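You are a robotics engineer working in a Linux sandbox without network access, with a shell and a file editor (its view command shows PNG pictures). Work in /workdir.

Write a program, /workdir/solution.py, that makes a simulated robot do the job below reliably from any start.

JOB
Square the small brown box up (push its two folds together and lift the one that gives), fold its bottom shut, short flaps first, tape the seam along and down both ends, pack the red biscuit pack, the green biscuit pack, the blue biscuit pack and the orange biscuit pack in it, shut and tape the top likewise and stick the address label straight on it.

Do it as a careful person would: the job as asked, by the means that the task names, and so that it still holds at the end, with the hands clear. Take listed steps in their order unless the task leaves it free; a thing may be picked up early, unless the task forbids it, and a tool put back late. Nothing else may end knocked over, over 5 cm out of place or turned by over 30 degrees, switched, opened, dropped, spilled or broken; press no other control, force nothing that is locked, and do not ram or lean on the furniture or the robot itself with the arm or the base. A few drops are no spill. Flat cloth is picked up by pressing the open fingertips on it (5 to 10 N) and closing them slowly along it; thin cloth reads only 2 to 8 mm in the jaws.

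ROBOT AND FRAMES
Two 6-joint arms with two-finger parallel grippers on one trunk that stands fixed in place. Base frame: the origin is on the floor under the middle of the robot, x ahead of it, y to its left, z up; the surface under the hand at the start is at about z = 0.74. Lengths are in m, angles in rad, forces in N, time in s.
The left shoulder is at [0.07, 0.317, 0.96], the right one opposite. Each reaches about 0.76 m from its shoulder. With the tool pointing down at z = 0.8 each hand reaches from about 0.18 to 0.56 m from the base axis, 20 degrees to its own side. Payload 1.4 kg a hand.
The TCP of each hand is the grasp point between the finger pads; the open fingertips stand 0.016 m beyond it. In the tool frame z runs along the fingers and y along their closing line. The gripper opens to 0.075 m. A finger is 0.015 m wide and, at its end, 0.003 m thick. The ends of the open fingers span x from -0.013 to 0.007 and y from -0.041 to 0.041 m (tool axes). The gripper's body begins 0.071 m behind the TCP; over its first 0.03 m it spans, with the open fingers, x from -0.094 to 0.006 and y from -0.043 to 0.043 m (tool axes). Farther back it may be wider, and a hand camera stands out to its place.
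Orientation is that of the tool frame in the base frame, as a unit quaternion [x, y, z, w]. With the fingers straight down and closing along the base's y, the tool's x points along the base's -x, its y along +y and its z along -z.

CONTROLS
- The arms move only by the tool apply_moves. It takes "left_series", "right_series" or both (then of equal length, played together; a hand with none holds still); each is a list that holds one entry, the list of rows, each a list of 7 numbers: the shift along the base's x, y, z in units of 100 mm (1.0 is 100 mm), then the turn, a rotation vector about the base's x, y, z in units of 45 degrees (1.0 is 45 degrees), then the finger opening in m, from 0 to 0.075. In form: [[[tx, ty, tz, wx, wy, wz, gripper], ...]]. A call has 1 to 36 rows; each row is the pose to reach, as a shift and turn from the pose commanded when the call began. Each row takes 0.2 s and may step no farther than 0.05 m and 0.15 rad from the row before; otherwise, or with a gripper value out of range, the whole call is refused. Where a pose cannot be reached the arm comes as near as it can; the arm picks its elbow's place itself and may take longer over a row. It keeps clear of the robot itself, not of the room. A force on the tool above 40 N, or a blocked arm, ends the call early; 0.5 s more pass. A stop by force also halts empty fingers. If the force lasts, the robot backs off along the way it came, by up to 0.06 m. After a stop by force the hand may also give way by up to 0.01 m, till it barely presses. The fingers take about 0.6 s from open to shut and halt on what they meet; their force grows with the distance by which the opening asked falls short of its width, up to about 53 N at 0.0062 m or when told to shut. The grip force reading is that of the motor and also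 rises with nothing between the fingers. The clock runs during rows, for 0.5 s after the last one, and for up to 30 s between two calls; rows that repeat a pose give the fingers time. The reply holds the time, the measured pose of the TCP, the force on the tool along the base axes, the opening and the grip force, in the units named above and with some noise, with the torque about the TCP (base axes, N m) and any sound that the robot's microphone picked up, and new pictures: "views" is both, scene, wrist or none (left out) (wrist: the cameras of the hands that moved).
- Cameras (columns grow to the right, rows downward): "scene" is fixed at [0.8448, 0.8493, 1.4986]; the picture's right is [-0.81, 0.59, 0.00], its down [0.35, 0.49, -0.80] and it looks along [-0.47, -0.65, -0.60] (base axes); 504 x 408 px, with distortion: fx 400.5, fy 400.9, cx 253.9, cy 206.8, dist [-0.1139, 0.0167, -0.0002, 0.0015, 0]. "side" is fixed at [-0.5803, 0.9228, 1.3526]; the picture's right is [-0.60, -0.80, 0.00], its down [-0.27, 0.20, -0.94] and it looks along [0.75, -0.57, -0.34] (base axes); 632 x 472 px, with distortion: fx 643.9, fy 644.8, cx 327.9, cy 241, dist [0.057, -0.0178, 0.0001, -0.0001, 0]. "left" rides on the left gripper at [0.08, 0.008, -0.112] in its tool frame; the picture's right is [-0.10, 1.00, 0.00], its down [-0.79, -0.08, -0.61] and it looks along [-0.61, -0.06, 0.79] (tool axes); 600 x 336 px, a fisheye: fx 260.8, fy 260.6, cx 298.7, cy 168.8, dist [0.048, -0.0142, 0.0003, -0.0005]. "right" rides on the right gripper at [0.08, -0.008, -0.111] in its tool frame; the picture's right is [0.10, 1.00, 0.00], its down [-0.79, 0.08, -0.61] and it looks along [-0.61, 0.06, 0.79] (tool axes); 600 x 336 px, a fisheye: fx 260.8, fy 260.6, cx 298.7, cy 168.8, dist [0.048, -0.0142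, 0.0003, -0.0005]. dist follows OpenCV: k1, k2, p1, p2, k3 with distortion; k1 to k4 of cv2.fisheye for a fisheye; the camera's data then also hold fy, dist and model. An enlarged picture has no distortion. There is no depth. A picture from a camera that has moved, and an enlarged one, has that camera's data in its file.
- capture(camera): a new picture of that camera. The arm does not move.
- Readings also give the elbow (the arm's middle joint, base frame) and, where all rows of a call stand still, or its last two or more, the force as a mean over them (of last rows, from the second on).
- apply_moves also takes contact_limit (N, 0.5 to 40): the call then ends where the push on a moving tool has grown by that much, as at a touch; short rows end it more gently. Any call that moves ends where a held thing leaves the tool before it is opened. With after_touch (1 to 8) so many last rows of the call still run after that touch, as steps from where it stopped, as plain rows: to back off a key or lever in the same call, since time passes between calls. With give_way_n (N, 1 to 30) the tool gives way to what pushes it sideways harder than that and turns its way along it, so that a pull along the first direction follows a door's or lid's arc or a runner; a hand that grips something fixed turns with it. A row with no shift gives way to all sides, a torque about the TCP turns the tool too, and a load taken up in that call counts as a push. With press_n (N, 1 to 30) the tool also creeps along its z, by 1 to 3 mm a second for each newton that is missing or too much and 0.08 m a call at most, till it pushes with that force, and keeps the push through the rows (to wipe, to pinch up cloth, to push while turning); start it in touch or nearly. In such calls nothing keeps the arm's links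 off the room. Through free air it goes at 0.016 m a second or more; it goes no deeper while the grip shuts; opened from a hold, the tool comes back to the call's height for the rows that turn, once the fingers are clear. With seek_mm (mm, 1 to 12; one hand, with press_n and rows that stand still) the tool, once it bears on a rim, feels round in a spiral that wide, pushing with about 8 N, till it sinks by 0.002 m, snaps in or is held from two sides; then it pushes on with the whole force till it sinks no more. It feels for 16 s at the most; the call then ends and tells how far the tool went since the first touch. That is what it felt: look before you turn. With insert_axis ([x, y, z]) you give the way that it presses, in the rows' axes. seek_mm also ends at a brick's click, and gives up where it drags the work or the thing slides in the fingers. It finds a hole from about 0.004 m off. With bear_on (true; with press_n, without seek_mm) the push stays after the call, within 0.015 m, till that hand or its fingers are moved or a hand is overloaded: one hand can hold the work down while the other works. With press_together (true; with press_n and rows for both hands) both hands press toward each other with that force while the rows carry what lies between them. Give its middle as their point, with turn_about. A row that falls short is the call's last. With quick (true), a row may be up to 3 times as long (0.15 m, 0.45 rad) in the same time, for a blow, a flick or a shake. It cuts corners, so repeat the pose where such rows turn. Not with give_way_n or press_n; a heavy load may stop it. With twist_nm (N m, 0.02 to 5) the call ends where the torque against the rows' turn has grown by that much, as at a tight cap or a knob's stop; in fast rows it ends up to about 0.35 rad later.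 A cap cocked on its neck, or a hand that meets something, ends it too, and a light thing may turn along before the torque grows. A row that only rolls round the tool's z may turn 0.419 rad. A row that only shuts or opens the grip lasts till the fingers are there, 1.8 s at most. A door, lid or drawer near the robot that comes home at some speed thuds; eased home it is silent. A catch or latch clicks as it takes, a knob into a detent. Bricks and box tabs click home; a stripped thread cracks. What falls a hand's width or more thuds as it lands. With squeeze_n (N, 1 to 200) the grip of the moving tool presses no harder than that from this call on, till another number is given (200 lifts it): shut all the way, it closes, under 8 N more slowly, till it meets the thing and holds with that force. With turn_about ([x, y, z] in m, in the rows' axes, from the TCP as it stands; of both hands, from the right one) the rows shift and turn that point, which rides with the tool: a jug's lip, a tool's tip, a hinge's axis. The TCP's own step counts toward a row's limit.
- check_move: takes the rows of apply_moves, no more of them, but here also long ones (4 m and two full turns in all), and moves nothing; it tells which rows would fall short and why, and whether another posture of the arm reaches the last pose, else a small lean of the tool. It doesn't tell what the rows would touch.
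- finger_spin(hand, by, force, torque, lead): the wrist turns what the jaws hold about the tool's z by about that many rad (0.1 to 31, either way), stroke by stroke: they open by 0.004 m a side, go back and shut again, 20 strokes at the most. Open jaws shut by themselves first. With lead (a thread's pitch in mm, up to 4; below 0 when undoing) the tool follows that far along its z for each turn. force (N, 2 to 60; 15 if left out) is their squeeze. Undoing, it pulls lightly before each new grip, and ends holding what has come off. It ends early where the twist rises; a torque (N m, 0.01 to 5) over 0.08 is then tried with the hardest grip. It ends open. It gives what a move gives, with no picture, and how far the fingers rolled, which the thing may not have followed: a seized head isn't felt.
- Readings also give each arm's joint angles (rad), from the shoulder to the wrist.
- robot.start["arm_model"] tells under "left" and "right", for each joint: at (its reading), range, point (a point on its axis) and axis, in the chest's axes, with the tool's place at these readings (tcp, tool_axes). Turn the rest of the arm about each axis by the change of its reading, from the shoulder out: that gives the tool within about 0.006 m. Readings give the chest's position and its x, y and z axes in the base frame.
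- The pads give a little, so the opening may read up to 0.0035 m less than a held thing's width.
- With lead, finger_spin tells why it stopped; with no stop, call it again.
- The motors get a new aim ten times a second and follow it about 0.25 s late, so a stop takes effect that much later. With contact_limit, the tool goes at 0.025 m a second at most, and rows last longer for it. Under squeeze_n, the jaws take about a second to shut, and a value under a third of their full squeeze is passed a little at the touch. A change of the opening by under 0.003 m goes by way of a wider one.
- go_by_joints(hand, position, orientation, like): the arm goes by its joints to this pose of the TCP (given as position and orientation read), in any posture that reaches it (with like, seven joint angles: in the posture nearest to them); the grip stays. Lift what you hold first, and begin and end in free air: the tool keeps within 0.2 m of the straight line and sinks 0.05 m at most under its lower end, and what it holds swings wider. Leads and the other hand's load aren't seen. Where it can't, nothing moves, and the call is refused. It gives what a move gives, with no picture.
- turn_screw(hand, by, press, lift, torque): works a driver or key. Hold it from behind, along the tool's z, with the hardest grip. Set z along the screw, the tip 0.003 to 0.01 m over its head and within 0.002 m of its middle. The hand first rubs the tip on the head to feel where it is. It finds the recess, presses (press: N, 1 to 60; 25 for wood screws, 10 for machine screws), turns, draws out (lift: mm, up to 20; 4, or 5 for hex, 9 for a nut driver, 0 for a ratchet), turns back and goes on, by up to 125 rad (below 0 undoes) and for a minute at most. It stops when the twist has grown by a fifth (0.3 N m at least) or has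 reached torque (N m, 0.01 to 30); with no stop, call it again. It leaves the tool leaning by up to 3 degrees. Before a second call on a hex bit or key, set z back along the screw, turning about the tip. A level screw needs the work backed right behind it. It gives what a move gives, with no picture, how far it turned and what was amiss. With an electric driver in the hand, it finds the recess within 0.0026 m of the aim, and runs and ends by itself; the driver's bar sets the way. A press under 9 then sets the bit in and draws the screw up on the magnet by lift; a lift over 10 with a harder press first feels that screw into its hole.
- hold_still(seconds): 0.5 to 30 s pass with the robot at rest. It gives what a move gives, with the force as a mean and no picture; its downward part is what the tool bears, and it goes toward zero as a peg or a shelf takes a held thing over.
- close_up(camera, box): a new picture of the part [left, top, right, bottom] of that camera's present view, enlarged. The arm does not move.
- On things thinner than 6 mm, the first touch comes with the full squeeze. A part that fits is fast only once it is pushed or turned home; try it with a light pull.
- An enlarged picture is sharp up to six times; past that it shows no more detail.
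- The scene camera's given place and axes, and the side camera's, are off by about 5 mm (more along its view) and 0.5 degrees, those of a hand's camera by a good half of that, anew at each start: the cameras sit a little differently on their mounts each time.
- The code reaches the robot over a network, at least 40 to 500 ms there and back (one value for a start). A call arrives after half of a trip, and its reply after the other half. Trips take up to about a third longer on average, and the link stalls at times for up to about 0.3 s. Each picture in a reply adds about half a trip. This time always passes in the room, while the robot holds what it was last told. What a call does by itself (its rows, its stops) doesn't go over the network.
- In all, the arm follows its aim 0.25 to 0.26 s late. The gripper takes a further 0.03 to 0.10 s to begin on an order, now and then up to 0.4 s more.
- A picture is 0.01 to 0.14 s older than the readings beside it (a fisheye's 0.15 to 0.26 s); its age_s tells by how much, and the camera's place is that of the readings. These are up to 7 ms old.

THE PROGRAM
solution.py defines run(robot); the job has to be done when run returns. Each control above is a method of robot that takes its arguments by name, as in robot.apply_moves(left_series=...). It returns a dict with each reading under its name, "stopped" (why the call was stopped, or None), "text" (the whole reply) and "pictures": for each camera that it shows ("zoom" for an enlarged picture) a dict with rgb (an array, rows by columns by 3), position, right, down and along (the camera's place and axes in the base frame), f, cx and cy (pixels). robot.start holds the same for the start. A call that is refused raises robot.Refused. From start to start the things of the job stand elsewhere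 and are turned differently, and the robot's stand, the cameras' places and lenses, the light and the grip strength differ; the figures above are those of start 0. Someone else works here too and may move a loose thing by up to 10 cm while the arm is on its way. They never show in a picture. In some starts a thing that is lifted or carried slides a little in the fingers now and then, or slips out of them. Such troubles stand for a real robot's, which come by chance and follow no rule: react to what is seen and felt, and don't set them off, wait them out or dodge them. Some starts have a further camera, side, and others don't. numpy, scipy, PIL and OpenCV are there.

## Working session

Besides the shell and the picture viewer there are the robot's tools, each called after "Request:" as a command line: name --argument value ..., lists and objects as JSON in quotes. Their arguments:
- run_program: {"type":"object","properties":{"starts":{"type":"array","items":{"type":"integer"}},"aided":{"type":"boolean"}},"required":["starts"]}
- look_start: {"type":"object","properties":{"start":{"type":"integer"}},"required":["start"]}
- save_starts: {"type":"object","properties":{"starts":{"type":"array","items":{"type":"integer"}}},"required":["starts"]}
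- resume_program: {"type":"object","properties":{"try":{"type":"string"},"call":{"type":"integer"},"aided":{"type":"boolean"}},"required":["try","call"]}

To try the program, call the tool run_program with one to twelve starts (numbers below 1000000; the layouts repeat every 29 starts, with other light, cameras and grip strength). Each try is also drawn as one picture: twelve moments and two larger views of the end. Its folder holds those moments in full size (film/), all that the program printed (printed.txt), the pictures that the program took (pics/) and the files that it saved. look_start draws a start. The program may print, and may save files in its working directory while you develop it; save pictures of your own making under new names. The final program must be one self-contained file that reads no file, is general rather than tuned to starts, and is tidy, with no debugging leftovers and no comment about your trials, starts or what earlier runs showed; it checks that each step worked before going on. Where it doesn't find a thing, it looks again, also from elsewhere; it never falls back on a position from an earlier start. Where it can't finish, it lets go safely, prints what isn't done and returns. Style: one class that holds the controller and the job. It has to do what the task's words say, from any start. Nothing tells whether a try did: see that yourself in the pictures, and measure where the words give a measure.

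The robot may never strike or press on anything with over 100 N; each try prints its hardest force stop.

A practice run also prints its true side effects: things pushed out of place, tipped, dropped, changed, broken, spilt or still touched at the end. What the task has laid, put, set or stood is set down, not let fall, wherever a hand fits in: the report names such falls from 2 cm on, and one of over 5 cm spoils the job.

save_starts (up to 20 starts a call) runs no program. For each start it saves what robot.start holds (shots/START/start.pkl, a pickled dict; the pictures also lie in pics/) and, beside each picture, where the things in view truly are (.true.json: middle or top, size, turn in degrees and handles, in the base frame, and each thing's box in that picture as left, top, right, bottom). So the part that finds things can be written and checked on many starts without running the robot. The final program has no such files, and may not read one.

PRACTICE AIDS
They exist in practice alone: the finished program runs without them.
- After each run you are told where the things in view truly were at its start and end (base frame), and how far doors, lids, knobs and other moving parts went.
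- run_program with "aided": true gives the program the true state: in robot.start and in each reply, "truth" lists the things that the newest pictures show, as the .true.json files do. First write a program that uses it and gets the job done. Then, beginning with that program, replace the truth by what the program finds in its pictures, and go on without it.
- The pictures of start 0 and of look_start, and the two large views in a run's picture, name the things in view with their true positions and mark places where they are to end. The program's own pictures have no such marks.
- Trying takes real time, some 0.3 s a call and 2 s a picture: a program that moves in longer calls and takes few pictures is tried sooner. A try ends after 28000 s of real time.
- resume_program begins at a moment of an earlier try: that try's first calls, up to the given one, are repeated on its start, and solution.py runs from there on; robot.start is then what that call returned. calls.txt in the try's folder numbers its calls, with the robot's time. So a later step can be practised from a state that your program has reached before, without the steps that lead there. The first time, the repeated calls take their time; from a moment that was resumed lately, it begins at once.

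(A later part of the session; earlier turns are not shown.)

```bash
cd /workdir && cat src/80_pack.py src/90_run.py src/35_find.py
```

```text
    # ------------------------------------------------------------------ packing

    def end_grasp(self, name, side):
        """The grasp by one end, with which the hand stays in the middle of the box."""
        height = self.shapes[name][0][1][2] / 2 - 0.001
        return (np.array([0, -0.041, height]), aim(-90, -6)) if side > 0 else (np.array([0, 0.039, height]), aim(-90, 3))

    def on_end(self, name):
        return self.shapes[name][0][1][2] > 0.09

    def suits(self, name, p, axes, opening=0.072, gap=0.001, margin=0.1):
        """Whether the left hand reaches this pose at a pack, with room round it."""
        q, inside = self.inverse(self.left, p, axes)
        return inside > margin and q[2] > 0.5 + margin and self.room(self.body(self.left, q, opening), name) > gap

    def pick_grasp(self, name, side):
        """Choose a grasp that is within reach and has room. Gives the opening and whether it is by that end, or None."""
        left, (middle, frame) = self.left, self.placed(name)
        slanted = [by_tip(ry(lean) @ aim(-90, tilt), np.array([0, 0.0007 * tilt, 0.003]))
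                   for lean, tilt in sorted(product(range(-20, 21, 5), range(-40, 41, 10)),
                                            key=lambda pair: 4 * abs(pair[0]) + abs(pair[1]))]
        ends = [self.end_grasp(name, end) for end in (side, -side) if not self.on_end(name)]
        for spare, gap in ((0.022, 0.001), (0.012, -0.003)):
            opening = self.shapes[name][0][1][0] + spare
            for i, left.grasp in enumerate(ends[:1] + slanted + ends[1:]):
                for turn in (0, 180):
                    if self.suits(name, *self.carrying(left, middle, frame @ rz(turn)), opening, gap):
                        self.things[name] = self.things[name] @ rz(turn)
                        return opening, bool(ends) and i == 0
        return None

    def grab_pack(self, name, side):
        """Take a pack from the table or out of the box. Gives whether it is held by its end."""
        left, in_box = self.left, norm((self.known[name][:3] - self.rim) * FLAT) < 0.14

        def choice():
            chosen = self.pick_grasp(name, side)
            if not chosen:
                raise RuntimeError(f"the {name} pack is out of reach")
            return chosen

        def above(height):
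            opening = choice()[0]
            p, axes = self.carrying(left, *self.placed(name))
            self.swing(left, *self.easy(left, p + height * UP, axes), opening, arch=0.25)

        for height in (0.19, 0.1) if in_box else (0.11, 0.05):
            self.come_to(name, ("left",), lambda: above(height))
        by_end = choice()[1]
        self.close_on(left, name, 0.033, 0.06, 25)
        self.grasped(left, name, 0.9)
        p, axes = left.aim[:2]
        self.go(left, (p + 0.04 * UP,), self.easy(left, p + (0.2 if in_box else 0.08) * UP, axes))
        return by_end

    def bring_near(self, name, side):
        """Set the held pack down where the arm reaches its end; one that stood on end is left leaning, to tip over."""
        left, (board, board_axes), (start, frame) = self.left, self.placed("pack board"), self.carried(self.left)
        margins = {"box": 0.13, "pack board": 0.06, **{other: 0.085 for other in self.PACKS if other != name}}
        spots = np.array(list(product(np.arange(self.known["tape board"][0] - 0.14, 0.5, 0.01),
                                      np.arange(0.22, 0.6, 0.01), [0.74 + self.shapes[name][0][1][2] / 2])))
        spots[:, 2] += 0.008 * (np.abs((spots - board) @ board_axes)[:, :2] < [0.1, 0.14]).all(1)
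        free = np.min([norm((self.outline(self.solids(other, self.known))[0] - spots[:, None])[..., :2]).min(1) - margin
                       for other, margin in margins.items()], 0)
        end = SimpleNamespace(grasp=self.end_grasp(name, side))
        for spot in spots[np.argsort(norm(spots - start) - 10 * np.minimum(free, 0.02))[:200]]:
            for yaw, lean in product(heading(frame[:, 0]) + np.array([0, -30, 30, -60, 60]),
                                     (45, -45) if self.on_end(name) else (0,)):
                axes = rz(yaw) @ rx(lean)
                place = spot + 0.03 * np.sign(lean) * rz(yaw)[:, 1]
                if self.suits(name, *self.carrying(left, place, axes)) and any(
                        self.suits(name, *self.carrying(end, spot, rz(yaw + turn)), gap=0.008, margin=0.25)
                        for turn in (0, 180)):
                    self.go(left, self.easy(left, *self.carrying(left, place * FLAT + start[2] * UP, rz(yaw))),
                            *[self.carrying(left, place + height * UP, axes) for height in (0.02, 0)], step=0.015)
                    self.let_go(left, 0.068)
                    self.go(left, self.easy(left, left.aim[0] + 0.1 * UP, left.aim[1]))
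                    self.expect(name, spot, yaw)
                    return self.seek_pack(name) if lean else None
        raise RuntimeError(f"there is no spot to take the {name} pack anew")

    def packed(self, name):
        """Whether all of the pack lies in the box, under its flaps. Its place in there is noted."""
        points = (self.outline(self.solids(name, self.known))[0] - self.rim) @ self.frame
        inside = bool((np.abs(points[:, :2]) < [0.085, 0.12]).all() and points[:, 2].max() < -0.008)
        self.contents[name] = points[:None if inside else 0] + self.rim[2] * UP
        return inside

    def stays_packed(self, name):
        """After a mishap: a pack that lies in the box is taken out once and set down anew, if the fingers fit in."""
        self.review(self.STATES["upright"])
        self.seek_pack(name)
        self.retaken += [name] * self.packed(name)
        return self.packed(name) and (self.retaken.count(name) > 1 or not self.pick_grasp(name, 1))

    def seek_pack(self, name):
        """Find a pack after a mishap: flat, on its side, on end or leaning, on the table or in the box."""
        def guess(size, floor, lean):
            self.shapes[name] = [((0, 0, 0), size)]
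            self.expect(name, near * FLAT + (floor + size[2] / 2) * UP,
                        spread=(0.008, 0.008, 0.0008 * lean, 3, lean, lean))

        near, flat = self.known[name][:3], self.SHAPES[name][0][1]
        guesses = [partial(guess, *state) for state in ((flat, 0.745, 6), ((0.038, 0.098, 0.05), 0.745, 6),
                                                        ((0.05, 0.038, 0.098), 0.745, 6), (flat, 0.77, 18))]
        over = np.array([min(near[0], 0.45), near[1], 0.97])
        for view in ((over, aim(-60, 0)), (self.rim * FLAT + [0, 0.01, 0.97], aim(-90, 0)), self.watch(self.left)):
            self.swing(self.left, *self.easy(self.left, *view), 0.072, arch=0.25)
            if self.choose(self.shots((*self.fixed, "left", "right"), near * FLAT + 0.77 * UP, 0.25),
                           name, guesses, 0.2, 90) is not None:
                return
        raise RuntimeError(f"cannot find the {name} pack")

    def pack(self, name, far, side):
        """Set a pack in the box, in the far or near row, at the left (1) or right (-1) end."""
        left, lean = self.left, -15 if far else 3
        x, y, y_in = 0.035 if far else -0.021, 0.056 if side > 0 else -0.052, 0.045 if side > 0 else -0.042

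        def at(x, y, z, lean=lean):
            return self.easy(left, *self.carrying(left, self.rim * FLAT + self.frame @ [x, y, z], self.frame @ ry(lean)))

        def beside():
            self.take_frame()
            self.swing(left, *at(0, 0.21, 0.97, 0))

        self.tow_back()
        if not self.grab_pack(name, side):
            self.bring_near(name, side)
            if not self.grab_pack(name, side):
                raise RuntimeError(f"cannot take the {name} pack by its end")
        self.go(left, self.easy(left, left.aim[0] * FLAT + 0.98 * UP, left.aim[1]))
        self.come_to("box", ("scene", "right"), beside)
        self.take_frame()
        if not self.check_grasp(left, name, ("left",)):
            raise RuntimeError(f"the {name} pack has shifted in the hand")
        width, length, height = self.shapes[name][0][1]
        others = np.vstack([ZERO, *(points for other, points in self.contents.items() if other != name)])
        below = (np.abs(others[:, :2] - [x, y]) < [width / 2 - 0.008, length / 2 - 0.008]).all(1)
        floor = others[below, 2].max(initial=0.747)
        low = floor + 0.002 + height / 2 * cos(lean) + width / 2 * abs(sin(lean))
        self.go(left, at(0, y_in, 0.96, 0), at(0, y_in, 0.92, 0), at(0.4 * x, y_in, 0.85), at(x, y_in, max(0.82, low)),
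                at(x, y, max(0.8, low)), step=0.015)
        self.go(left, at(x, y, low), step=0.01, hold=1)
        self.let_go(left, width + 0.009)
        self.go(left, at(x, y - 0.004 * side, low + 0.04), at(0.3 * x, y_in, 0.87, lean / 2), at(0, y_in, 0.95, 0),
                step=0.015)
        place = self.rim * FLAT + self.frame @ [x, y, floor + height / 2]
        self.expect(name, place, heading(self.frame[:, 0]), spread=(0.006, 0.004, 0.003, 4, 3, 3))
        if not self.glance(name, ("scene", "left")):
            self.seek_pack(name)
        if not self.packed(name):
            raise RuntimeError(f"the {name} pack does not lie in the box")

    # ------------------------------------------------------------------ the label

    @staticmethod
    def level(tip, yaw, pitch=28):
        """The right hand on its side, with its fingers over and under a level edge."""
        z, x = rz(yaw) @ ry(pitch) @ EX, -rz(yaw) @ EY
        return tip - 0.016 * z - 0.002 * x, np.column_stack([x, np.cross(z, x), z])

    def take_label(self):
        """Pinch the label's free end and peel it off the feeder."""
        right = self.right

        def at(ahead, up, pitch=28):
            middle, frame = self.placed("feeder")
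            return self.level(middle + frame @ [ahead - 0.047, 0, up - 0.001], self.known["feeder"][3], pitch)

        self.swing(self.left, np.array([0.31, 0.42, 1.0]), aim(-50, 25))
        self.swing(right, *at(-0.04, 0.07), 0.034)
        self.come_to("feeder", ("right",), lambda: self.go(right, at(-0.04, 0.03), at(-0.03, 0.005)))
        self.go(right, at(-0.012, 0), at(0, 0), step=0.008, hold=1)
        # The lower finger bends the end up to the fingers' slant before they shut.
        self.go(right, (*at(0.003, 0.008), 0.012), step=0.002, hold=1, squeeze_n=20)
        with suppress(RuntimeError):  # the first touch on thin paper can trip the force stop
            self.go(right, (*at(0.004, 0.011), 0), hold=4)
        self.go(right, at(0.004, 0.016), step=0.005, hold=2)
        if self.width(right) > 0.002:
            self.go(right, at(0, 0), (None, None, 0.034), hold=2)
            raise RuntimeError("the fingers met the feeder")
        self.go(right, at(0.005, 0.05), at(0.015, 0.09), step=0.008)
        self.go(right, at(0.015, 0.15, 15), step=0.012)

    def stick_label(self):
        """Set the label's free end on the box and lower the rest, along the seam and beside it."""
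        right = self.right

        def at(angle, up=0.0, back=0.0):
            ahead = -self.frame[:, 1]
            end = self.rim + self.frame @ [-0.028, -0.057, self.CARD]
            tip = end + 0.102 * (sin(angle) * UP - cos(angle) * ahead) + up * UP - back * ahead
            return self.level(tip, heading(ahead))

        def above():
            self.take_frame()
            self.swing(right, *at(41, 0.04), turn=4.6, step=0.025)

        self.come_to("box", ("scene", "left"), above)
        self.take_frame()
        self.go(right, at(41, 0.02), at(41), *[at(angle) for angle in (30, 20, 10, 2)], step=0.006)
        self.go(right, (*at(2, 0.005), 0.01), hold=2)
        self.go(right, at(2, 0.006, 0.015), at(2, 0.008, 0.04), step=0.005)
        self.go(right, at(2, 0.06, 0.05))

    def is_labelled(self):
        self.expect("label", self.rim + self.frame @ [-0.028, 0, 0.003], heading(self.frame[:, 1]),
                    spread=(0.008, 0.008, 0.002, 4, 1, 1))
        return self.glance("label", radius=0.04)

    def label(self):
        self.take_label()
        self.stick_label()
        if not self.is_labelled():
            raise RuntimeError("the label is not on the box")

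    def press_label(self):
        """Press the label on with the fingertips, and take the hands away."""
        right, (middle, frame) = self.right, self.placed("label")
        axes = rz(heading(-self.frame[:, 1])) @ aim(0, 12)
        for along in (-0.04, 0, 0.04):
            p = by_tip(axes, middle + along * frame[:, 0])[0]
            self.go(right, (p + 0.02 * UP, axes, 0.04))
            self.go(right, (p,), (p, None, None, -5 * UP), step=0.008, hold=2)
            self.go(right, (p + 0.02 * UP, None, None, ZERO))
        self.stand_back()
        if abs(wrap(heading(frame[:, 0]) - heading(self.frame[:, 1]))) > 8:
            print("Not done: the label is on the box, but not straight.")

    # ------------------------------------------------------------------ the job

    def recover(self, arms):
        """Get these hands empty and clear, and note where a thing has slipped out of them."""
        self.call("hold_still", seconds=0.6)
        lost = [arm for arm in arms if arm.load and self.width(arm) < 0.01]
        for arm in lost:
            self.expect(arm.holds, self.carried(arm)[0])
            arm.load, arm.lever = None, ZERO
        if self.right.load:
            self.stow_gun()
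        self.stand_back(arms)
        if any(arm is self.right for arm in lost):
            self.seek_gun()
        if self.left.load:
            self.bring_near(self.left.holds, 1)

    def attempt(self, step, done=None, arms=None):
        """Do a step. After a mishap recover, look whether it is done all the same, and try again."""
        for tries in range(4):
            try:
                if tries:
                    self.recover(arms or self.arms)
                    if done and done():
                        return
                return step()
            except (RuntimeError, self.robot.Refused) as trouble:
                self.report(trouble)
        raise RuntimeError("giving up after four tries")

    def report(self, trouble):
        print("Trouble:", trouble)

    def tasks(self):
        """What is to be done, the step that does it, and the look that tells whether a second try is needed."""
        def shut(part):
            return [(f"fold the short {part} flaps", self.fold_shorts, self.review_flaps),
                    (f"shut and tape the {part}", self.seal, self.is_sealed)]

        return [("find the things", self.calibrate),
                ("square the box up", self.square, partial(self.has_become, "flat", "tube")),
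                ("stand it on end", self.stand_up, partial(self.has_become, "tube", "standing")),
                ("lay the tape gun ready", self.turn_gun),
                *shut("bottom"),
                ("lay the box down", self.lay_down, partial(self.has_become, "shut", "lying")),
                ("set it upright", self.set_upright, partial(self.has_become, "lying", "upright")),
                *[(f"pack the {place[0]} pack", partial(self.pack, *place), partial(self.stays_packed, place[0]))
                  for place in zip(self.PACKS, (True, True, False, False), (1, -1, 1, -1))],
                *shut("top"),
                ("put the tape gun back", self.return_gun),
                ("turn the box for the label", partial(self.turn_box, 85, 0.06), self.review_flaps),
                ("stick the label on", self.label, self.is_labelled),
                ("press the label on", self.press_label)]

    def run(self):
        tasks = self.tasks()
        try:
            while tasks:
                self.attempt(*tasks[0][1:])
                tasks.pop(0)
        except RuntimeError:
            print("Not done:", "; ".join(task[0] for task in tasks))
            with suppress(RuntimeError, self.robot.Refused):
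                self.recover(self.arms)
            with suppress(RuntimeError, self.robot.Refused):
                if self.gun_home:
                    self.return_gun()
                self.stand_back()


def run(robot):
    Packer(robot).run()
    # ------------------------------------------------------------------ finding things

    def tint(self, shot, name):
        """How strongly each pixel has the colour of that pack."""
        hue, leeway = self.PACKS[name]
        hsv = cv2.cvtColor(shot["rgb"].astype(np.float32), cv2.COLOR_RGB2HSV)
        tint = cv2.blur(hsv[..., 1] * hsv[..., 2] * np.exp(-(wrap(hsv[..., 0] - hue) / leeway) ** 2), (9, 9))
        return tint / max(np.percentile(tint, 99.7), 20)

    def scan(self, shots, name, radius, turn):
        """The best few places and yaws for a thing within radius and turn of where it is expected."""
        start, found = self.known[name], []
        steps = np.arange(-radius, radius + 1e-6, 0.005)
        shifts = np.stack(np.meshgrid(steps, steps, [0]), -1).reshape(-1, 1, 3)
        tints = [self.tint(shot, name) if name in self.PACKS else None for shot in shots]
        reach = norm(self.outline(self.solids(name, self.known))[0] - start[:3]).max()
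        for yaw in start[3] + np.linspace(-turn, turn, 1 + 2 * int(turn * DEG * reach / 0.008)):
            self.known[name] = np.r_[start[:3], yaw, start[4:]]
            scores = 0
            for shot, tint in zip(shots, tints):
                camera = self.camera(shot)
                points = self.outline(self.solids(name, self.known))[:, self.in_sight(name, camera[0], alone=True)]
                points = points[:, self.random.permutation(points.shape[1])[:140]]
                here, ahead = self.project(shot, camera, points)
                direction = np.round(heading((ahead - here).T) / 22.5 + 4).astype(int) % 8
                blur = max(1.5, round(0.0025 * shot["f"] / norm(start[:3] - camera[0])))
                pixel = self.project(shot, camera, points[0] + shifts)
                scores = scores + self.score(shot, blur, direction, pixel) / len(here)
                if tint is not None:
                    inside = (pixel + pixel.mean(1, keepdims=True)) / 2
                    scores += 0.3 * map_coordinates(tint, inside[:, :20].T[::-1], order=0).mean(0)
            found += [(scores[i], np.r_[start[:3] + shifts[i, 0], yaw, start[4:]]) for i in np.argsort(-scores)[:6]]
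        self.known[name], best = start, []
        found.sort(key=lambda item: -item[0])
        twins = [self.known[other] for other in self.things if other != name and {name, other} <= set(self.PACKS)]
        found = [item for item in found if all(norm(item[1][:3] - twin[:3]) > 0.03 for twin in twins)]
        for score, values in found:
            if score >= 0.75 * found[0][0] and all(
                    norm(values[:2] - other[:2]) > 0.012 or abs(wrap(values[3] - other[3])) > 10 for other in best):
                best.append(values)
        return best[:4]

    def find(self, shots, name, radius=0.0, turn=0.0):
        """Fit a thing where it is expected and, if that is poor, search round about. Gives the share of edges found."""
        known, doubt = self.known, self.doubt
        results = [] if turn > 45 else [(self.fit(shots, [name]), self.known, self.doubt)]
        if radius and not (results and results[0][0] > 0.78):
            spread = np.sqrt(np.diag(doubt))[self.slots[name]]
            spread[[0, 1, 3]] = 0.004, 0.004, 2
            self.known = dict(known)
            for values in self.scan(shots, name, radius, turn):
                self.known, self.doubt = dict(known), doubt.copy()
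                self.assume(name, values, spread)
                results.append((self.fit(shots, [name]) - 0.02 * len(results), self.known, self.doubt))
        share, self.known, self.doubt = max(results + [(self.SURE, known, doubt)], key=lambda result: result[0])
        return share if share > self.SURE else 0.0

    def choose(self, shots, name, guesses, radius, turn):
        """Find a thing that may be in several states; each guess sets one up. Gives the one that fits best, or None."""
        known, doubt = self.known, self.doubt
        results = [(0.01, None, known, doubt, dict(self.things), dict(self.shapes))]
        for i, guess in enumerate(guesses):
            self.known, self.doubt = dict(known), doubt.copy()
            guess()
            share = self.find(shots, name, radius, turn)
            results.append((share, i, self.known, self.doubt, dict(self.things), dict(self.shapes)))
        _, best, self.known, self.doubt, self.things, self.shapes = max(results, key=lambda result: result[0])
        return best

    def shots(self, cameras, point=None, radius=0.2):
        """Pictures of the resting robot's cameras, those of the fixed ones enlarged round point."""
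        self.call("hold_still", seconds=0.5)
        for arm in self.arms:
            self.assume(arm.name + " play", np.zeros(6), self.PLAY)
        return [self.picture(name, point if name in self.fixed else None, radius) for name in cameras]

    def glance(self, name, cameras=("scene", "left", "right"), radius=0.0, turn=30):
        """Look for a thing from where the hands are."""
        points = self.outline(self.solids(name, self.known))[0]
        middle = (points.min(0) + points.max(0)) / 2
        shots = self.shots(cameras, middle, norm(points - middle).max() + 0.03 + radius / 2)
        return self.find(shots, name, radius, turn)

    def see(self, name, cameras=("scene", "left", "right")):
        """Look for a thing that may have been moved, if need be with the hands out of the way."""
        if not (self.glance(name, cameras, 0.12) or self.glance(name, sorted({*self.fixed, *cameras}), 0.12)):
            self.stand_back()
            if not self.glance(name, (*self.fixed, "left", "right"), 0.22, 90):
                raise RuntimeError(f"cannot find the {name}")

    def come_to(self, name, cameras, move):
        """Move up to a thing and look at it again, until it is where it was thought to be."""
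        for _ in range(4):
            values = self.known[name]
            self.assume(name, values, self.LOOSE if name in self.PACKS else self.ON_TABLE + (1,) * (len(values) - 6))
            move()
            aims = [arm.aim for arm in self.arms]
            self.see(name, cameras)
            change = self.known[name] - values
            if norm(change[:2]) < 0.015 and abs(change[3]) < 8 and all(
                    arm.aim is aimed for arm, aimed in zip(self.arms, aims)):
                return
        raise RuntimeError(f"the {name} does not stay in its place")

    # ------------------------------------------------------------------ holding things

    def grasped(self, arm, name, weight, centre=ZERO):
        """Note the tool's pose in the frame of the thing that it holds."""
        (p, axes), (middle, frame) = self.pose(arm), self.placed(name)
        arm.holds, arm.grasp = name, (frame.T @ (p - middle), frame.T @ axes)
        arm.load = weight, arm.grasp[1].T @ (centre - arm.grasp[0])

    @staticmethod
    def carrying(arm, place, frame, point=ZERO):
        """The tool pose that puts that point of the held thing at place."""
        return place + frame @ (arm.grasp[0] - point), frame @ arm.grasp[1]

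    def carried(self, arm, point=ZERO):
        """Where that point of the held thing is, and the thing's axes."""
        p, axes = self.pose(arm)
        frame = axes @ arm.grasp[1].T
        return p + frame @ (point - arm.grasp[0]), frame

    def check_grasp(self, arm, name, cameras):
        """See how the thing sits in the fingers now. Gives whether it was seen."""
        weight, centre = arm.load[0], arm.grasp[0] + arm.grasp[1] @ arm.load[1]
        if self.width(arm) < 0.01:
            raise RuntimeError(f"the {name} is not in the hand")
        for scale, more in ((1, ()), (3, self.fixed)):
            middle, frame = self.carried(arm)
            self.expect(name, middle, 0, frame, scale * np.array(self.IN_HAND))
            if self.glance(name, sorted({*cameras, *more})):
                self.grasped(arm, name, weight, centre)
                return True
        return False

    def close_on(self, arm, name, low, high, squeeze):
        """Lower the open hand round a thing and shut it, unless a finger lands on it."""
        p, axes = self.carrying(arm, *self.placed(name))
        opening = arm.aim[2]
        self.go(arm, (p + 0.03 * UP, axes), (p,), step=0.012, hold=1)
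        if self.pose(arm)[0][2] < p[2] + 0.008:
            self.go(arm, (None, None, 0), hold=5, squeeze_n=squeeze)
            if low < self.width(arm) < high:
                return
            self.go(arm, (None, None, opening), hold=2)
        self.go(arm, self.easy(arm, p + 0.07 * UP, axes))
        raise RuntimeError(f"missed the {name}")

    def let_go(self, arm, opening):
        arm.load, arm.lever = None, ZERO
        self.go(arm, (), hold=1)
        self.go(arm, (None, None, opening), hold=2)
```

```bash
cd /workdir && cat src/40_start.py src/70_tape.py; cat ed.py build.sh full.sh res.sh
```

```text
    # ------------------------------------------------------------------ getting ready

    @staticmethod
    def aside(arm):
        """The pose in which a hand hides the least from the fixed cameras."""
        return ((np.array([0.09, 0.58, 0.99]), aim(86, 12)) if arm.side > 0 else
                (np.array([0.25, -0.33, 1.02]), aim(-8, 15)))

    def park(self):
        for arm in self.arms:
            self.sync(arm, *self.aside(arm))

    def watch(self, arm):
        """The pose from which a hand's camera overlooks the middle of the table."""
        return np.array([0.28, 0.26 * arm.side, 1.0]), aim(-35 * arm.side, 25)

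    def stand_back(self, arms=None):
        """Lift the hands clear and take them to their watching poses."""
        for arm in arms or self.arms:
            p, axes = arm.aim[:2]
            back = p - 0.03 * axes[:, 2]
            high = back * FLAT + max(back[2], 0.96, self.known.get("box", ZERO)[2] + 0.165) * UP
            self.go(arm, (back, None, None, ZERO), self.easy(arm, high, axes))
        for arm in arms or self.arms:
            self.swing(arm, *self.watch(arm))
            with suppress(self.robot.Refused):
                self.sync(arm, *self.watch(arm))

    def expect_box(self, at, yaw, lying=0, rack=0.0, upper=(0, 0, 0, 0), lower=0, loose=(3, 3, 3, 3), doubt=1.0,
                   turn=0):
        """The box stands on its lower flaps, or lies with its upper end towards (-1) or away from (1) the robot."""
        height = self.CARD + 0.075 * cos(rack) if lying else 0.05 if lower else 0.048 + self.FLAP
        flat = abs(rack) > 80
        spread = np.array([0.008, 0.008, 0.001, 3, 0.4, 0.4]) * [doubt, doubt, 1, doubt, 1, 1]
        self.expect("box", [*at[:2], self.TABLE + height], wrap(yaw + turn), ry(90 * lying), spread,
                    [rack, *upper] + [lower] * 4,
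                    [0.5] * 9 if flat else [1.5 if lower or min(upper) > 80 else 7, *loose] + [1.5] * 4)

    def review(self, *states):
        """Look for the box anew, in any of these states. Gives the number of the one that it is in."""
        at, yaw = self.known["box"][:3], self.known["box"][3]
        guesses = [partial(self.expect_box, at, yaw, **state) for state in states]
        for radius, turn in ((0.14, 40), (0.24, 90)):
            best = self.choose(self.shots((*self.fixed, "left", "right"), at, radius + 0.14), "box", guesses, radius, turn)
            if best is not None:
                self.take_frame()
                return best
        raise RuntimeError("cannot find the box")

    def has_become(self, before, after):
        return self.review(self.STATES[before], self.STATES[after]) == 1

    def search_table(self, name, area, radius, turn, least=0.0):
        """Find a thing for the first time, in the pictures of that area or else with all cameras."""
        before = self.known, self.doubt
        if self.find(area, name, radius, turn) > least:
            return
        self.known, self.doubt = before
        for arm in self.arms:
            self.sync(arm, *self.watch(arm))
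        found = self.find(self.shots((*self.fixed, "left", "right"), self.known[name][:3], 0.35), name, 1.5 * radius, turn)
        self.park()
        if not found:
            raise RuntimeError(f"cannot find the {name}")

    def survey(self):
        """Find everything on the table."""
        self.park()
        area = self.shots(["scene"], np.array([0.48, -0.35, 0.78]), 0.26)
        self.expect("gun", (0.39, -0.3, 0.777), 5)
        self.search_table("gun", area, 0.16, 46)
        x, y = self.known["gun"][:2]
        self.expect("feeder", (x + 0.14, y - 0.135, 0.823))
        self.search_table("feeder", area, 0.12, 46)
        middle, frame = self.placed("feeder")
        self.expect("tape board", (middle + frame @ [-0.045, 0.08, 0]) * FLAT + 0.744 * UP, heading(frame[:, 0]))
        self.search_table("tape board", area, 0.03, 8)
        area = self.shots(["scene"], np.array([0.47, 0.1, 0.75]), 0.31)
        self.expect_box((0.47, 0.1), 0, -1, -88)
        self.search_table("box", area, 0.18, 180, 0.74)
        area = self.shots(["scene"], np.array([0.47, 0.46, 0.77]), 0.24)
        for name in self.PACKS:
            self.expect(name, (0.47, 0.46, 0.767))
            self.search_table(name, area, 0.2, 90)
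        self.expect("pack board", [*np.mean([self.known[name][:2] for name in self.PACKS], 0), 0.744])
        self.search_table("pack board", area, 0.05, 90)

    def calibrate(self):
        """Look at the things from several postures, which tells the errors of arms and cameras."""
        self.survey()
        for arm in self.arms:
            good = 0
            for q in self.CALIBRATION:
                self.swing(arm, *self.forward(arm, np.array(q) * DEG, self.known)[:2])
                good += self.fit(self.shots([arm.name]), list(self.things), self.SURE) > self.SURE
            self.swing(arm, *self.watch(arm))
            if good < 3:
                raise RuntimeError(f"cannot calibrate the {arm.name} arm")
        right = self.outline(self.solids("tape board", self.known))[0][:, 1].max()
        left = self.outline(self.solids("pack board", self.known))[0][:, 1].min()
        self.corridor = right, left
        self.spot = np.array([0.43, max(min(0.03, left - 0.2), right + 0.16), 0])
        self.taping_yaw = max(62, 57 + 100 * self.spot[1])
        self.review(self.STATES["flat"], self.STATES["flat, turned"])

    # ------------------------------------------------------------------ taping

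    @staticmethod
    def gun_grasp(reverse):
        """The tool's pose in the gun's frame; the reversed grip is the one to tape with."""
        return (np.array([0.04, 0, -0.006]), aim(180, -12)) if reverse else (np.array([0.035, 0, -0.006]), aim(0, 15))

    def gun_margin(self, reverse, place, frame):
        """How far the arm's joints stay inside their ranges at this grip, or -1 if the hand has no room there."""
        q, margin = self.inverse(self.right, *self.carrying(SimpleNamespace(grasp=self.gun_grasp(reverse)), place, frame))
        return margin if self.room(self.body(self.right, q, 0.055), "gun") > -0.006 else -1

    def free_gun(self):
        """While no grip gets at the lying gun, draw it towards its stand with a fingertip on its hub."""
        def at(share, up, force=0):
            tip = hub + share * shift + up * UP
            return (*self.easy(self.right, *by_tip(aim(heading(tip - [0.06, -0.3, 0]), 20), tip)), 0,
                    force * (0.7 * unit(shift) - UP))

        for _ in range(4):
            middle, frame = self.placed("gun")
            if max(self.gun_margin(reverse, middle, frame) for reverse in (False, True)) > 0:
                return
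            hub, shift = middle + frame @ [0.131, 0.028, 0.025], (self.gun_stand()[0] - middle) * FLAT
            shift *= min(1, 0.07 / norm(shift))
            self.swing(self.right, *at(0, 0.09)[:3])
            self.go(self.right, at(0, 0.02), at(0, 0), at(0, -0.003, 8), at(1, -0.003, 8), at(1, 0), at(1, 0.09), step=0.01)
            self.expect("gun", middle + 0.8 * shift, heading(frame[:, 0]), spread=self.LOOSE)
            self.see("gun", ("scene", "right"))
        raise RuntimeError("cannot get at the gun")

    def grab_gun(self, reverse):
        """Take the lying gun by its handle."""
        right = self.right
        right.grasp = self.gun_grasp(reverse)

        def above():
            if self.gun_margin(reverse, *self.placed("gun")) < -0.05:
                raise RuntimeError("the gun lies out of this grip's way")
            p, axes = self.carrying(right, *self.placed("gun"))
            self.swing(right, *self.easy(right, p + 0.06 * UP, axes), 0.055)

        self.come_to("gun", ("scene", "right"), above)
        self.close_on(right, "gun", 0.017, 0.03, 200)
        self.grasped(right, "gun", 4, np.array([0.1175, 0.0255, 0]))

    def put_gun(self, place, yaw):
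        """Set the gun down on its side, from just over that place."""
        right = self.right
        self.go(right, *[self.carrying(right, place + height * UP, rz(yaw)) for height in (0.03, 0)], step=0.015)
        self.let_go(right, 0.055)
        self.go(right, self.easy(right, right.aim[0] + 0.08 * UP, right.aim[1]))
        self.expect("gun", place, yaw)
        self.see("gun", ("scene", "right"))

    def shift_gun(self, place, yaw, close):
        """Bring the lying gun to that place, with a grip that reaches both, if need be by way of its stand."""
        self.free_gun()
        right, (start, frame) = self.right, self.placed("gun")
        turn = wrap(yaw - heading(frame[:, 0]))
        if norm(place - start) < close and abs(turn) < 500 * close:
            return
        reverse = self.gun_margin(False, start, frame) < min(0.05, self.gun_margin(True, start, frame))
        if reverse and self.gun_margin(True, place, rz(yaw)) < 0 and abs(wrap(yaw - self.gun_stand()[1])) > 1:
            self.shift_gun(*self.gun_stand(), 0.01)
            reverse = False
        self.grab_gun(reverse)
        start, frame = self.placed("gun")
        self.gun_home = self.gun_home or (start, heading(frame[:, 0]))
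        self.go(right, self.carrying(right, start + 0.035 * UP, frame), step=0.015)
        self.swing(right, *self.carrying(right, place + 0.035 * UP, rz(yaw)), step=0.015, turn=4.6)
        self.check_grasp(right, "gun", ("scene", "right"))
        self.put_gun(place, yaw)

    def gun_stand(self):
        """Where the gun lies between the seams: across the arm, so that both grips reach it."""
        place = self.known["tape board"][:3] * FLAT + [-0.095, -0.083, 0.777]
        return place, np.clip(heading(place - [0.06, -0.3, 0]) + 97, 62, 85)

    def turn_gun(self):
        self.shift_gun(*self.gun_stand(), 0.03)

    def return_gun(self):
        for _ in range(2):
            self.shift_gun(*self.gun_home, 0.015)

    def gun_upright(self, place, steep, yaw):
        """The tool pose that puts the roller at place, with the handle's axis that steep."""
        return self.carrying(self.right, place, rz(yaw) @ ry(steep) @ rx(90), self.ROLLER)

    def fetch_gun(self):
        right = self.right
        self.turn_gun()
        self.grab_gun(True)
        self.go(right, self.easy(right, right.aim[0] + 0.1 * UP, right.aim[1]), step=0.015)
        self.check_grasp(right, "gun", ("scene", "right"))
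        self.swing(right, *self.gun_upright(np.array([0.5, self.spot[1] - 0.26, 0.9]), 75, -45), turn=4.6, step=0.025)
        self.check_grasp(right, "gun", ("scene", "right"))

    def roller(self):
        """The roller's middle: how far along the seam from its start, how high over the rim, how far aside."""
        x, y, z = (self.carried(self.right, self.ROLLER)[0] - self.rim) @ self.frame
        return np.array([y + 0.1135, z, x])

    def roll(self, along, height, steep, force=(0, 0), free=(1, 1, 1), close=1.0, tries=1):
        """Move the roller, and learn from how it misses along the free directions."""
        right, seam = self.right, self.frame[:, 1]
        for _ in range(tries):
            t, z, x = self.miss * free + [along, height, 0]
            p, axes = self.gun_upright(self.rim + self.frame @ [x, t - 0.1135, z], steep, heading(-seam))
            self.go(right, (p, axes, 0, force[0] * seam + force[1] * UP), step=0.006, turn=2.9)
            error = ([along, height, 0] - self.roller()) * free
            if norm(error) > (0.02 if any(force) else 0.035):
                raise RuntimeError("the roller is stuck")
            self.miss = np.clip(self.miss + 0.7 * error, -0.025, 0.025)
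            if np.abs(error).max() < close:
                break
        return self.roller()

    def step_aside(self):
        """Take the left hand off the seam and hold the box at its far edge."""
        away, seam = self.frame[:, 0], self.frame[:, 1]
        p, axes = by_tip(self.frame @ ry(40) @ aim(-90, 17), self.rim + 0.058 * away + 0.002 * UP)
        self.go(self.left, (None, self.frame @ aim(-90, 38), None, ZERO), (self.left.aim[0] + 0.04 * UP + 0.03 * seam,),
                (p + 0.04 * UP + 0.03 * seam + 0.02 * away, axes, 0))
        self.go(self.left, (p + 0.02 * UP,), (p,), (p, axes, 0, -14 * UP), step=0.012)

    def tape_seam(self):
        """Roll the tape up one end, along the seam and down the other end, and cut it there."""
        right, wall, top, still = self.right, (0, 1, 1), (1, 0, 1), (0, 0, 1)
        self.go(right, self.gun_upright(self.rim + self.frame @ [0, -0.175, 0.01], 87, heading(-self.frame[:, 1])))
        if not self.check_grasp(right, "gun", ("scene", "left", "right")):
            raise RuntimeError("the gun has shifted in the hand")
        right.lever, self.miss = right.grasp[1].T @ (self.ROLLER - right.grasp[0]), ZERO
        self.heard = []
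        self.roll(-0.035, -0.039, 87, close=0.004, tries=4)
        self.roll(-0.014, -0.04, 87, free=wall)
        start = self.roll(-0.012, -0.04, 87, (1.5, 0), wall, 0.004, 4)[0]
        for height in (-0.036, -0.026, -0.016, -0.006):
            self.roll(start, height, 87, (6, 0), wall)
        begun, self.heard = self.heard[-1:] == ["rip"], []
        self.roll(start, -0.002, 87, free=wall)
        self.roll(start - 0.004, 0.024, 87, close=0.006, tries=2)
        self.roll(start + 0.025, 0.024, 85, close=0.005, tries=3)
        self.roll(start + 0.032, 0.016, 85, free=top)
        level = self.roll(start + 0.034, 0.014, 85, (0, -1.5), top)[1]
        for along in (0.042, 0.05):
            self.roll(start + along, level, 85, (0, -6.5), top)
        self.roll(start + 0.052, level, 85, (0, -8), still)
        self.step_aside()
        press = 6.5
        for along, steep in ((0.08, 80), (0.11, 75), (0.14, 64), (0.17, 53), (0.2, 42), (0.228, 37)):
            count = len(self.heard)
            self.roll(start + along, level, steep, (0, -press), top)
            if len(self.heard) == count:
                press = min(press + 2, 11)
                self.roll(start + along, level, steep, (0, -press), top)
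        self.roll(start + 0.23, level, 37, free=top)
        end = start + 0.251
        self.roll(end + 0.008, level + 0.003, 37, close=0.006, tries=2)
        self.roll(end + 0.006, -0.008, 37, close=0.005, tries=3)
        self.roll(end, -0.009, 37, free=wall)
        end = self.roll(end - 0.002, -0.01, 37, (-1.5, 0), wall)[0]
        count = len(self.heard)
        for height in (-0.018, -0.028, -0.038):
            self.roll(end, height, 37, (-6, 0), wall)
        self.taped = begun and "snap" not in self.heard[:count + 1] and len(self.heard) > count
        for steep in (47, 55, 63):
            self.roll(end, -0.04, steep, (-5, 0), wall)
            if self.heard[-1:] == ["snap"]:
                break
        self.roll(end, -0.04, steep, free=still)
        self.roll(0.28, -0.038, steep, free=still)
        self.go(right, self.gun_upright(self.rim + self.frame @ [0, 0.157, 0.045], 67, heading(-self.frame[:, 1])))

    def stow_gun(self):
        """Lay the held gun on its stand; an upright one is first lifted over the box."""
        right, (place, yaw) = self.right, self.gun_stand()
        if self.carried(right)[1][2, 0] < -0.5:
            rise = max(0, 0.04 - self.roller()[1])
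            self.go(right, (right.aim[0] + rise * UP, None, None, ZERO),
                    self.gun_upright(np.array([0.46, self.spot[1] - 0.23, 0.95]), 75, -45))
        self.swing(right, *self.carrying(right, place + 0.1 * UP, rz(yaw)), turn=4.6, step=0.025)
        self.check_grasp(right, "gun", ("scene", "right"))
        self.put_gun(place, yaw)

    def seek_gun(self):
        self.expect("gun", self.known["gun"][:3] * FLAT + 0.774 * UP, spread=self.LOOSE)
        if not self.find(self.shots((*self.fixed, "left", "right"), self.known["gun"][:3], 0.35), "gun", 0.2, 180):
            raise RuntimeError("cannot find the gun")

    def seam_covered(self):
        """The seam must differ in colour from the card on both sides, wherever a camera sees it from above."""
        self.swing(self.left, *self.aside(self.left))
        points = self.rim + np.array([[(x, y, self.CARD) for x in (-0.011, 0.011, -0.052, 0.052)]
                                      for y in np.linspace(-0.095, 0.095, 9)]) @ self.frame.T
        contrast = np.full(len(points), np.nan)
        for shot in self.shots((*self.fixed, "left", "right"), self.rim, 0.16):
            camera, rgb = self.camera(shot), cv2.blur(shot["rgb"], (3, 3)) + 5.0
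            if unit(camera[0] - self.rim)[2] > 0.45:
                pixel = np.moveaxis(self.project(shot, camera, points), -1, 0)[::-1]
                warmth = map_coordinates(np.log(rgb[..., 0] / rgb[..., 2]), pixel, order=1)
                clear = map_coordinates(self.clear(shot), pixel, order=0).all(1)
                contrast = np.fmax(contrast, np.where(clear, warmth[:, :2].min(1) - warmth[:, 2:].mean(1), np.nan))
        self.swing(self.left, *self.watch(self.left))
        return (contrast < 0.12).sum() < 2

    def is_sealed(self):
        self.review_flaps()
        return self.taped and self.seam_covered()

    def seal(self):
        """Fold the long flaps and tape them."""
        self.fold_longs()
        hold = self.left.aim
        self.attempt(self.fetch_gun, arms=[self.right])
        if norm(self.left.aim[0] - hold[0]) > 0.03:
            raise RuntimeError("the left hand has left the flaps")
        self.go(self.left, hold)  # a stop of either arm takes the push off both
        self.tape_seam()
        self.stow_gun()
        self.go(self.left, (self.left.aim[0] + 0.05 * UP + 0.03 * self.frame[:, 0], None, None, ZERO))
        for arm in self.arms:
            self.swing(arm, *self.watch(arm))
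        self.see_flaps([89] * 4, [1] * 4, True)
        if not (self.taped and self.seam_covered()):
            raise RuntimeError("the tape does not run from end to end")

import glob
def rep(a,b,n=1):
    hits=[f for f in sorted(glob.glob('/workdir/src/*.py')) if a in open(f).read()]
    c=sum(open(f).read().count(a) for f in hits)
    assert c==n,(c,a[:70])
    for f in hits:
        s=open(f).read();open(f,'w').write(s.replace(a,b))
def fn(name,new):
    """replace a whole method"""
    import re
    for f in sorted(glob.glob('/workdir/src/*.py')):
        s=open(f).read();m=re.search(r'^    def '+name+r'\(.*?(?=^    (?:def |@|# -----)|^\S|\Z)',s,re.S|re.M)
        if m:
            open(f,'w').write(s[:m.start()]+(new.strip('\n')+'\n\n' if new.strip() else '')+s[m.end():]);return
    raise KeyError(name)
#!/bin/bash
cd /workdir; cat src/*.py > packer.py; python3 -m pyflakes packer.py 2>/dev/null; python3 -c "import packer"
#!/bin/bash
cat > /workdir/solution.py <<F
import sys
sys.path.insert(0,'/workdir')
from dev import *
def run(robot):
    s=Dev(robot);${2:-pass};s.dev_run(${1:-99})
F
#!/bin/bash
# res.sh run call [until] [extra python]
cat > /workdir/solution.py <<E
import sys
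sys.path.insert(0,'/workdir')
from dev import *
def run(robot):
    s=Dev(robot,('$1',$2));${4:-pass};s.dev_run(${3:-99})
E
```

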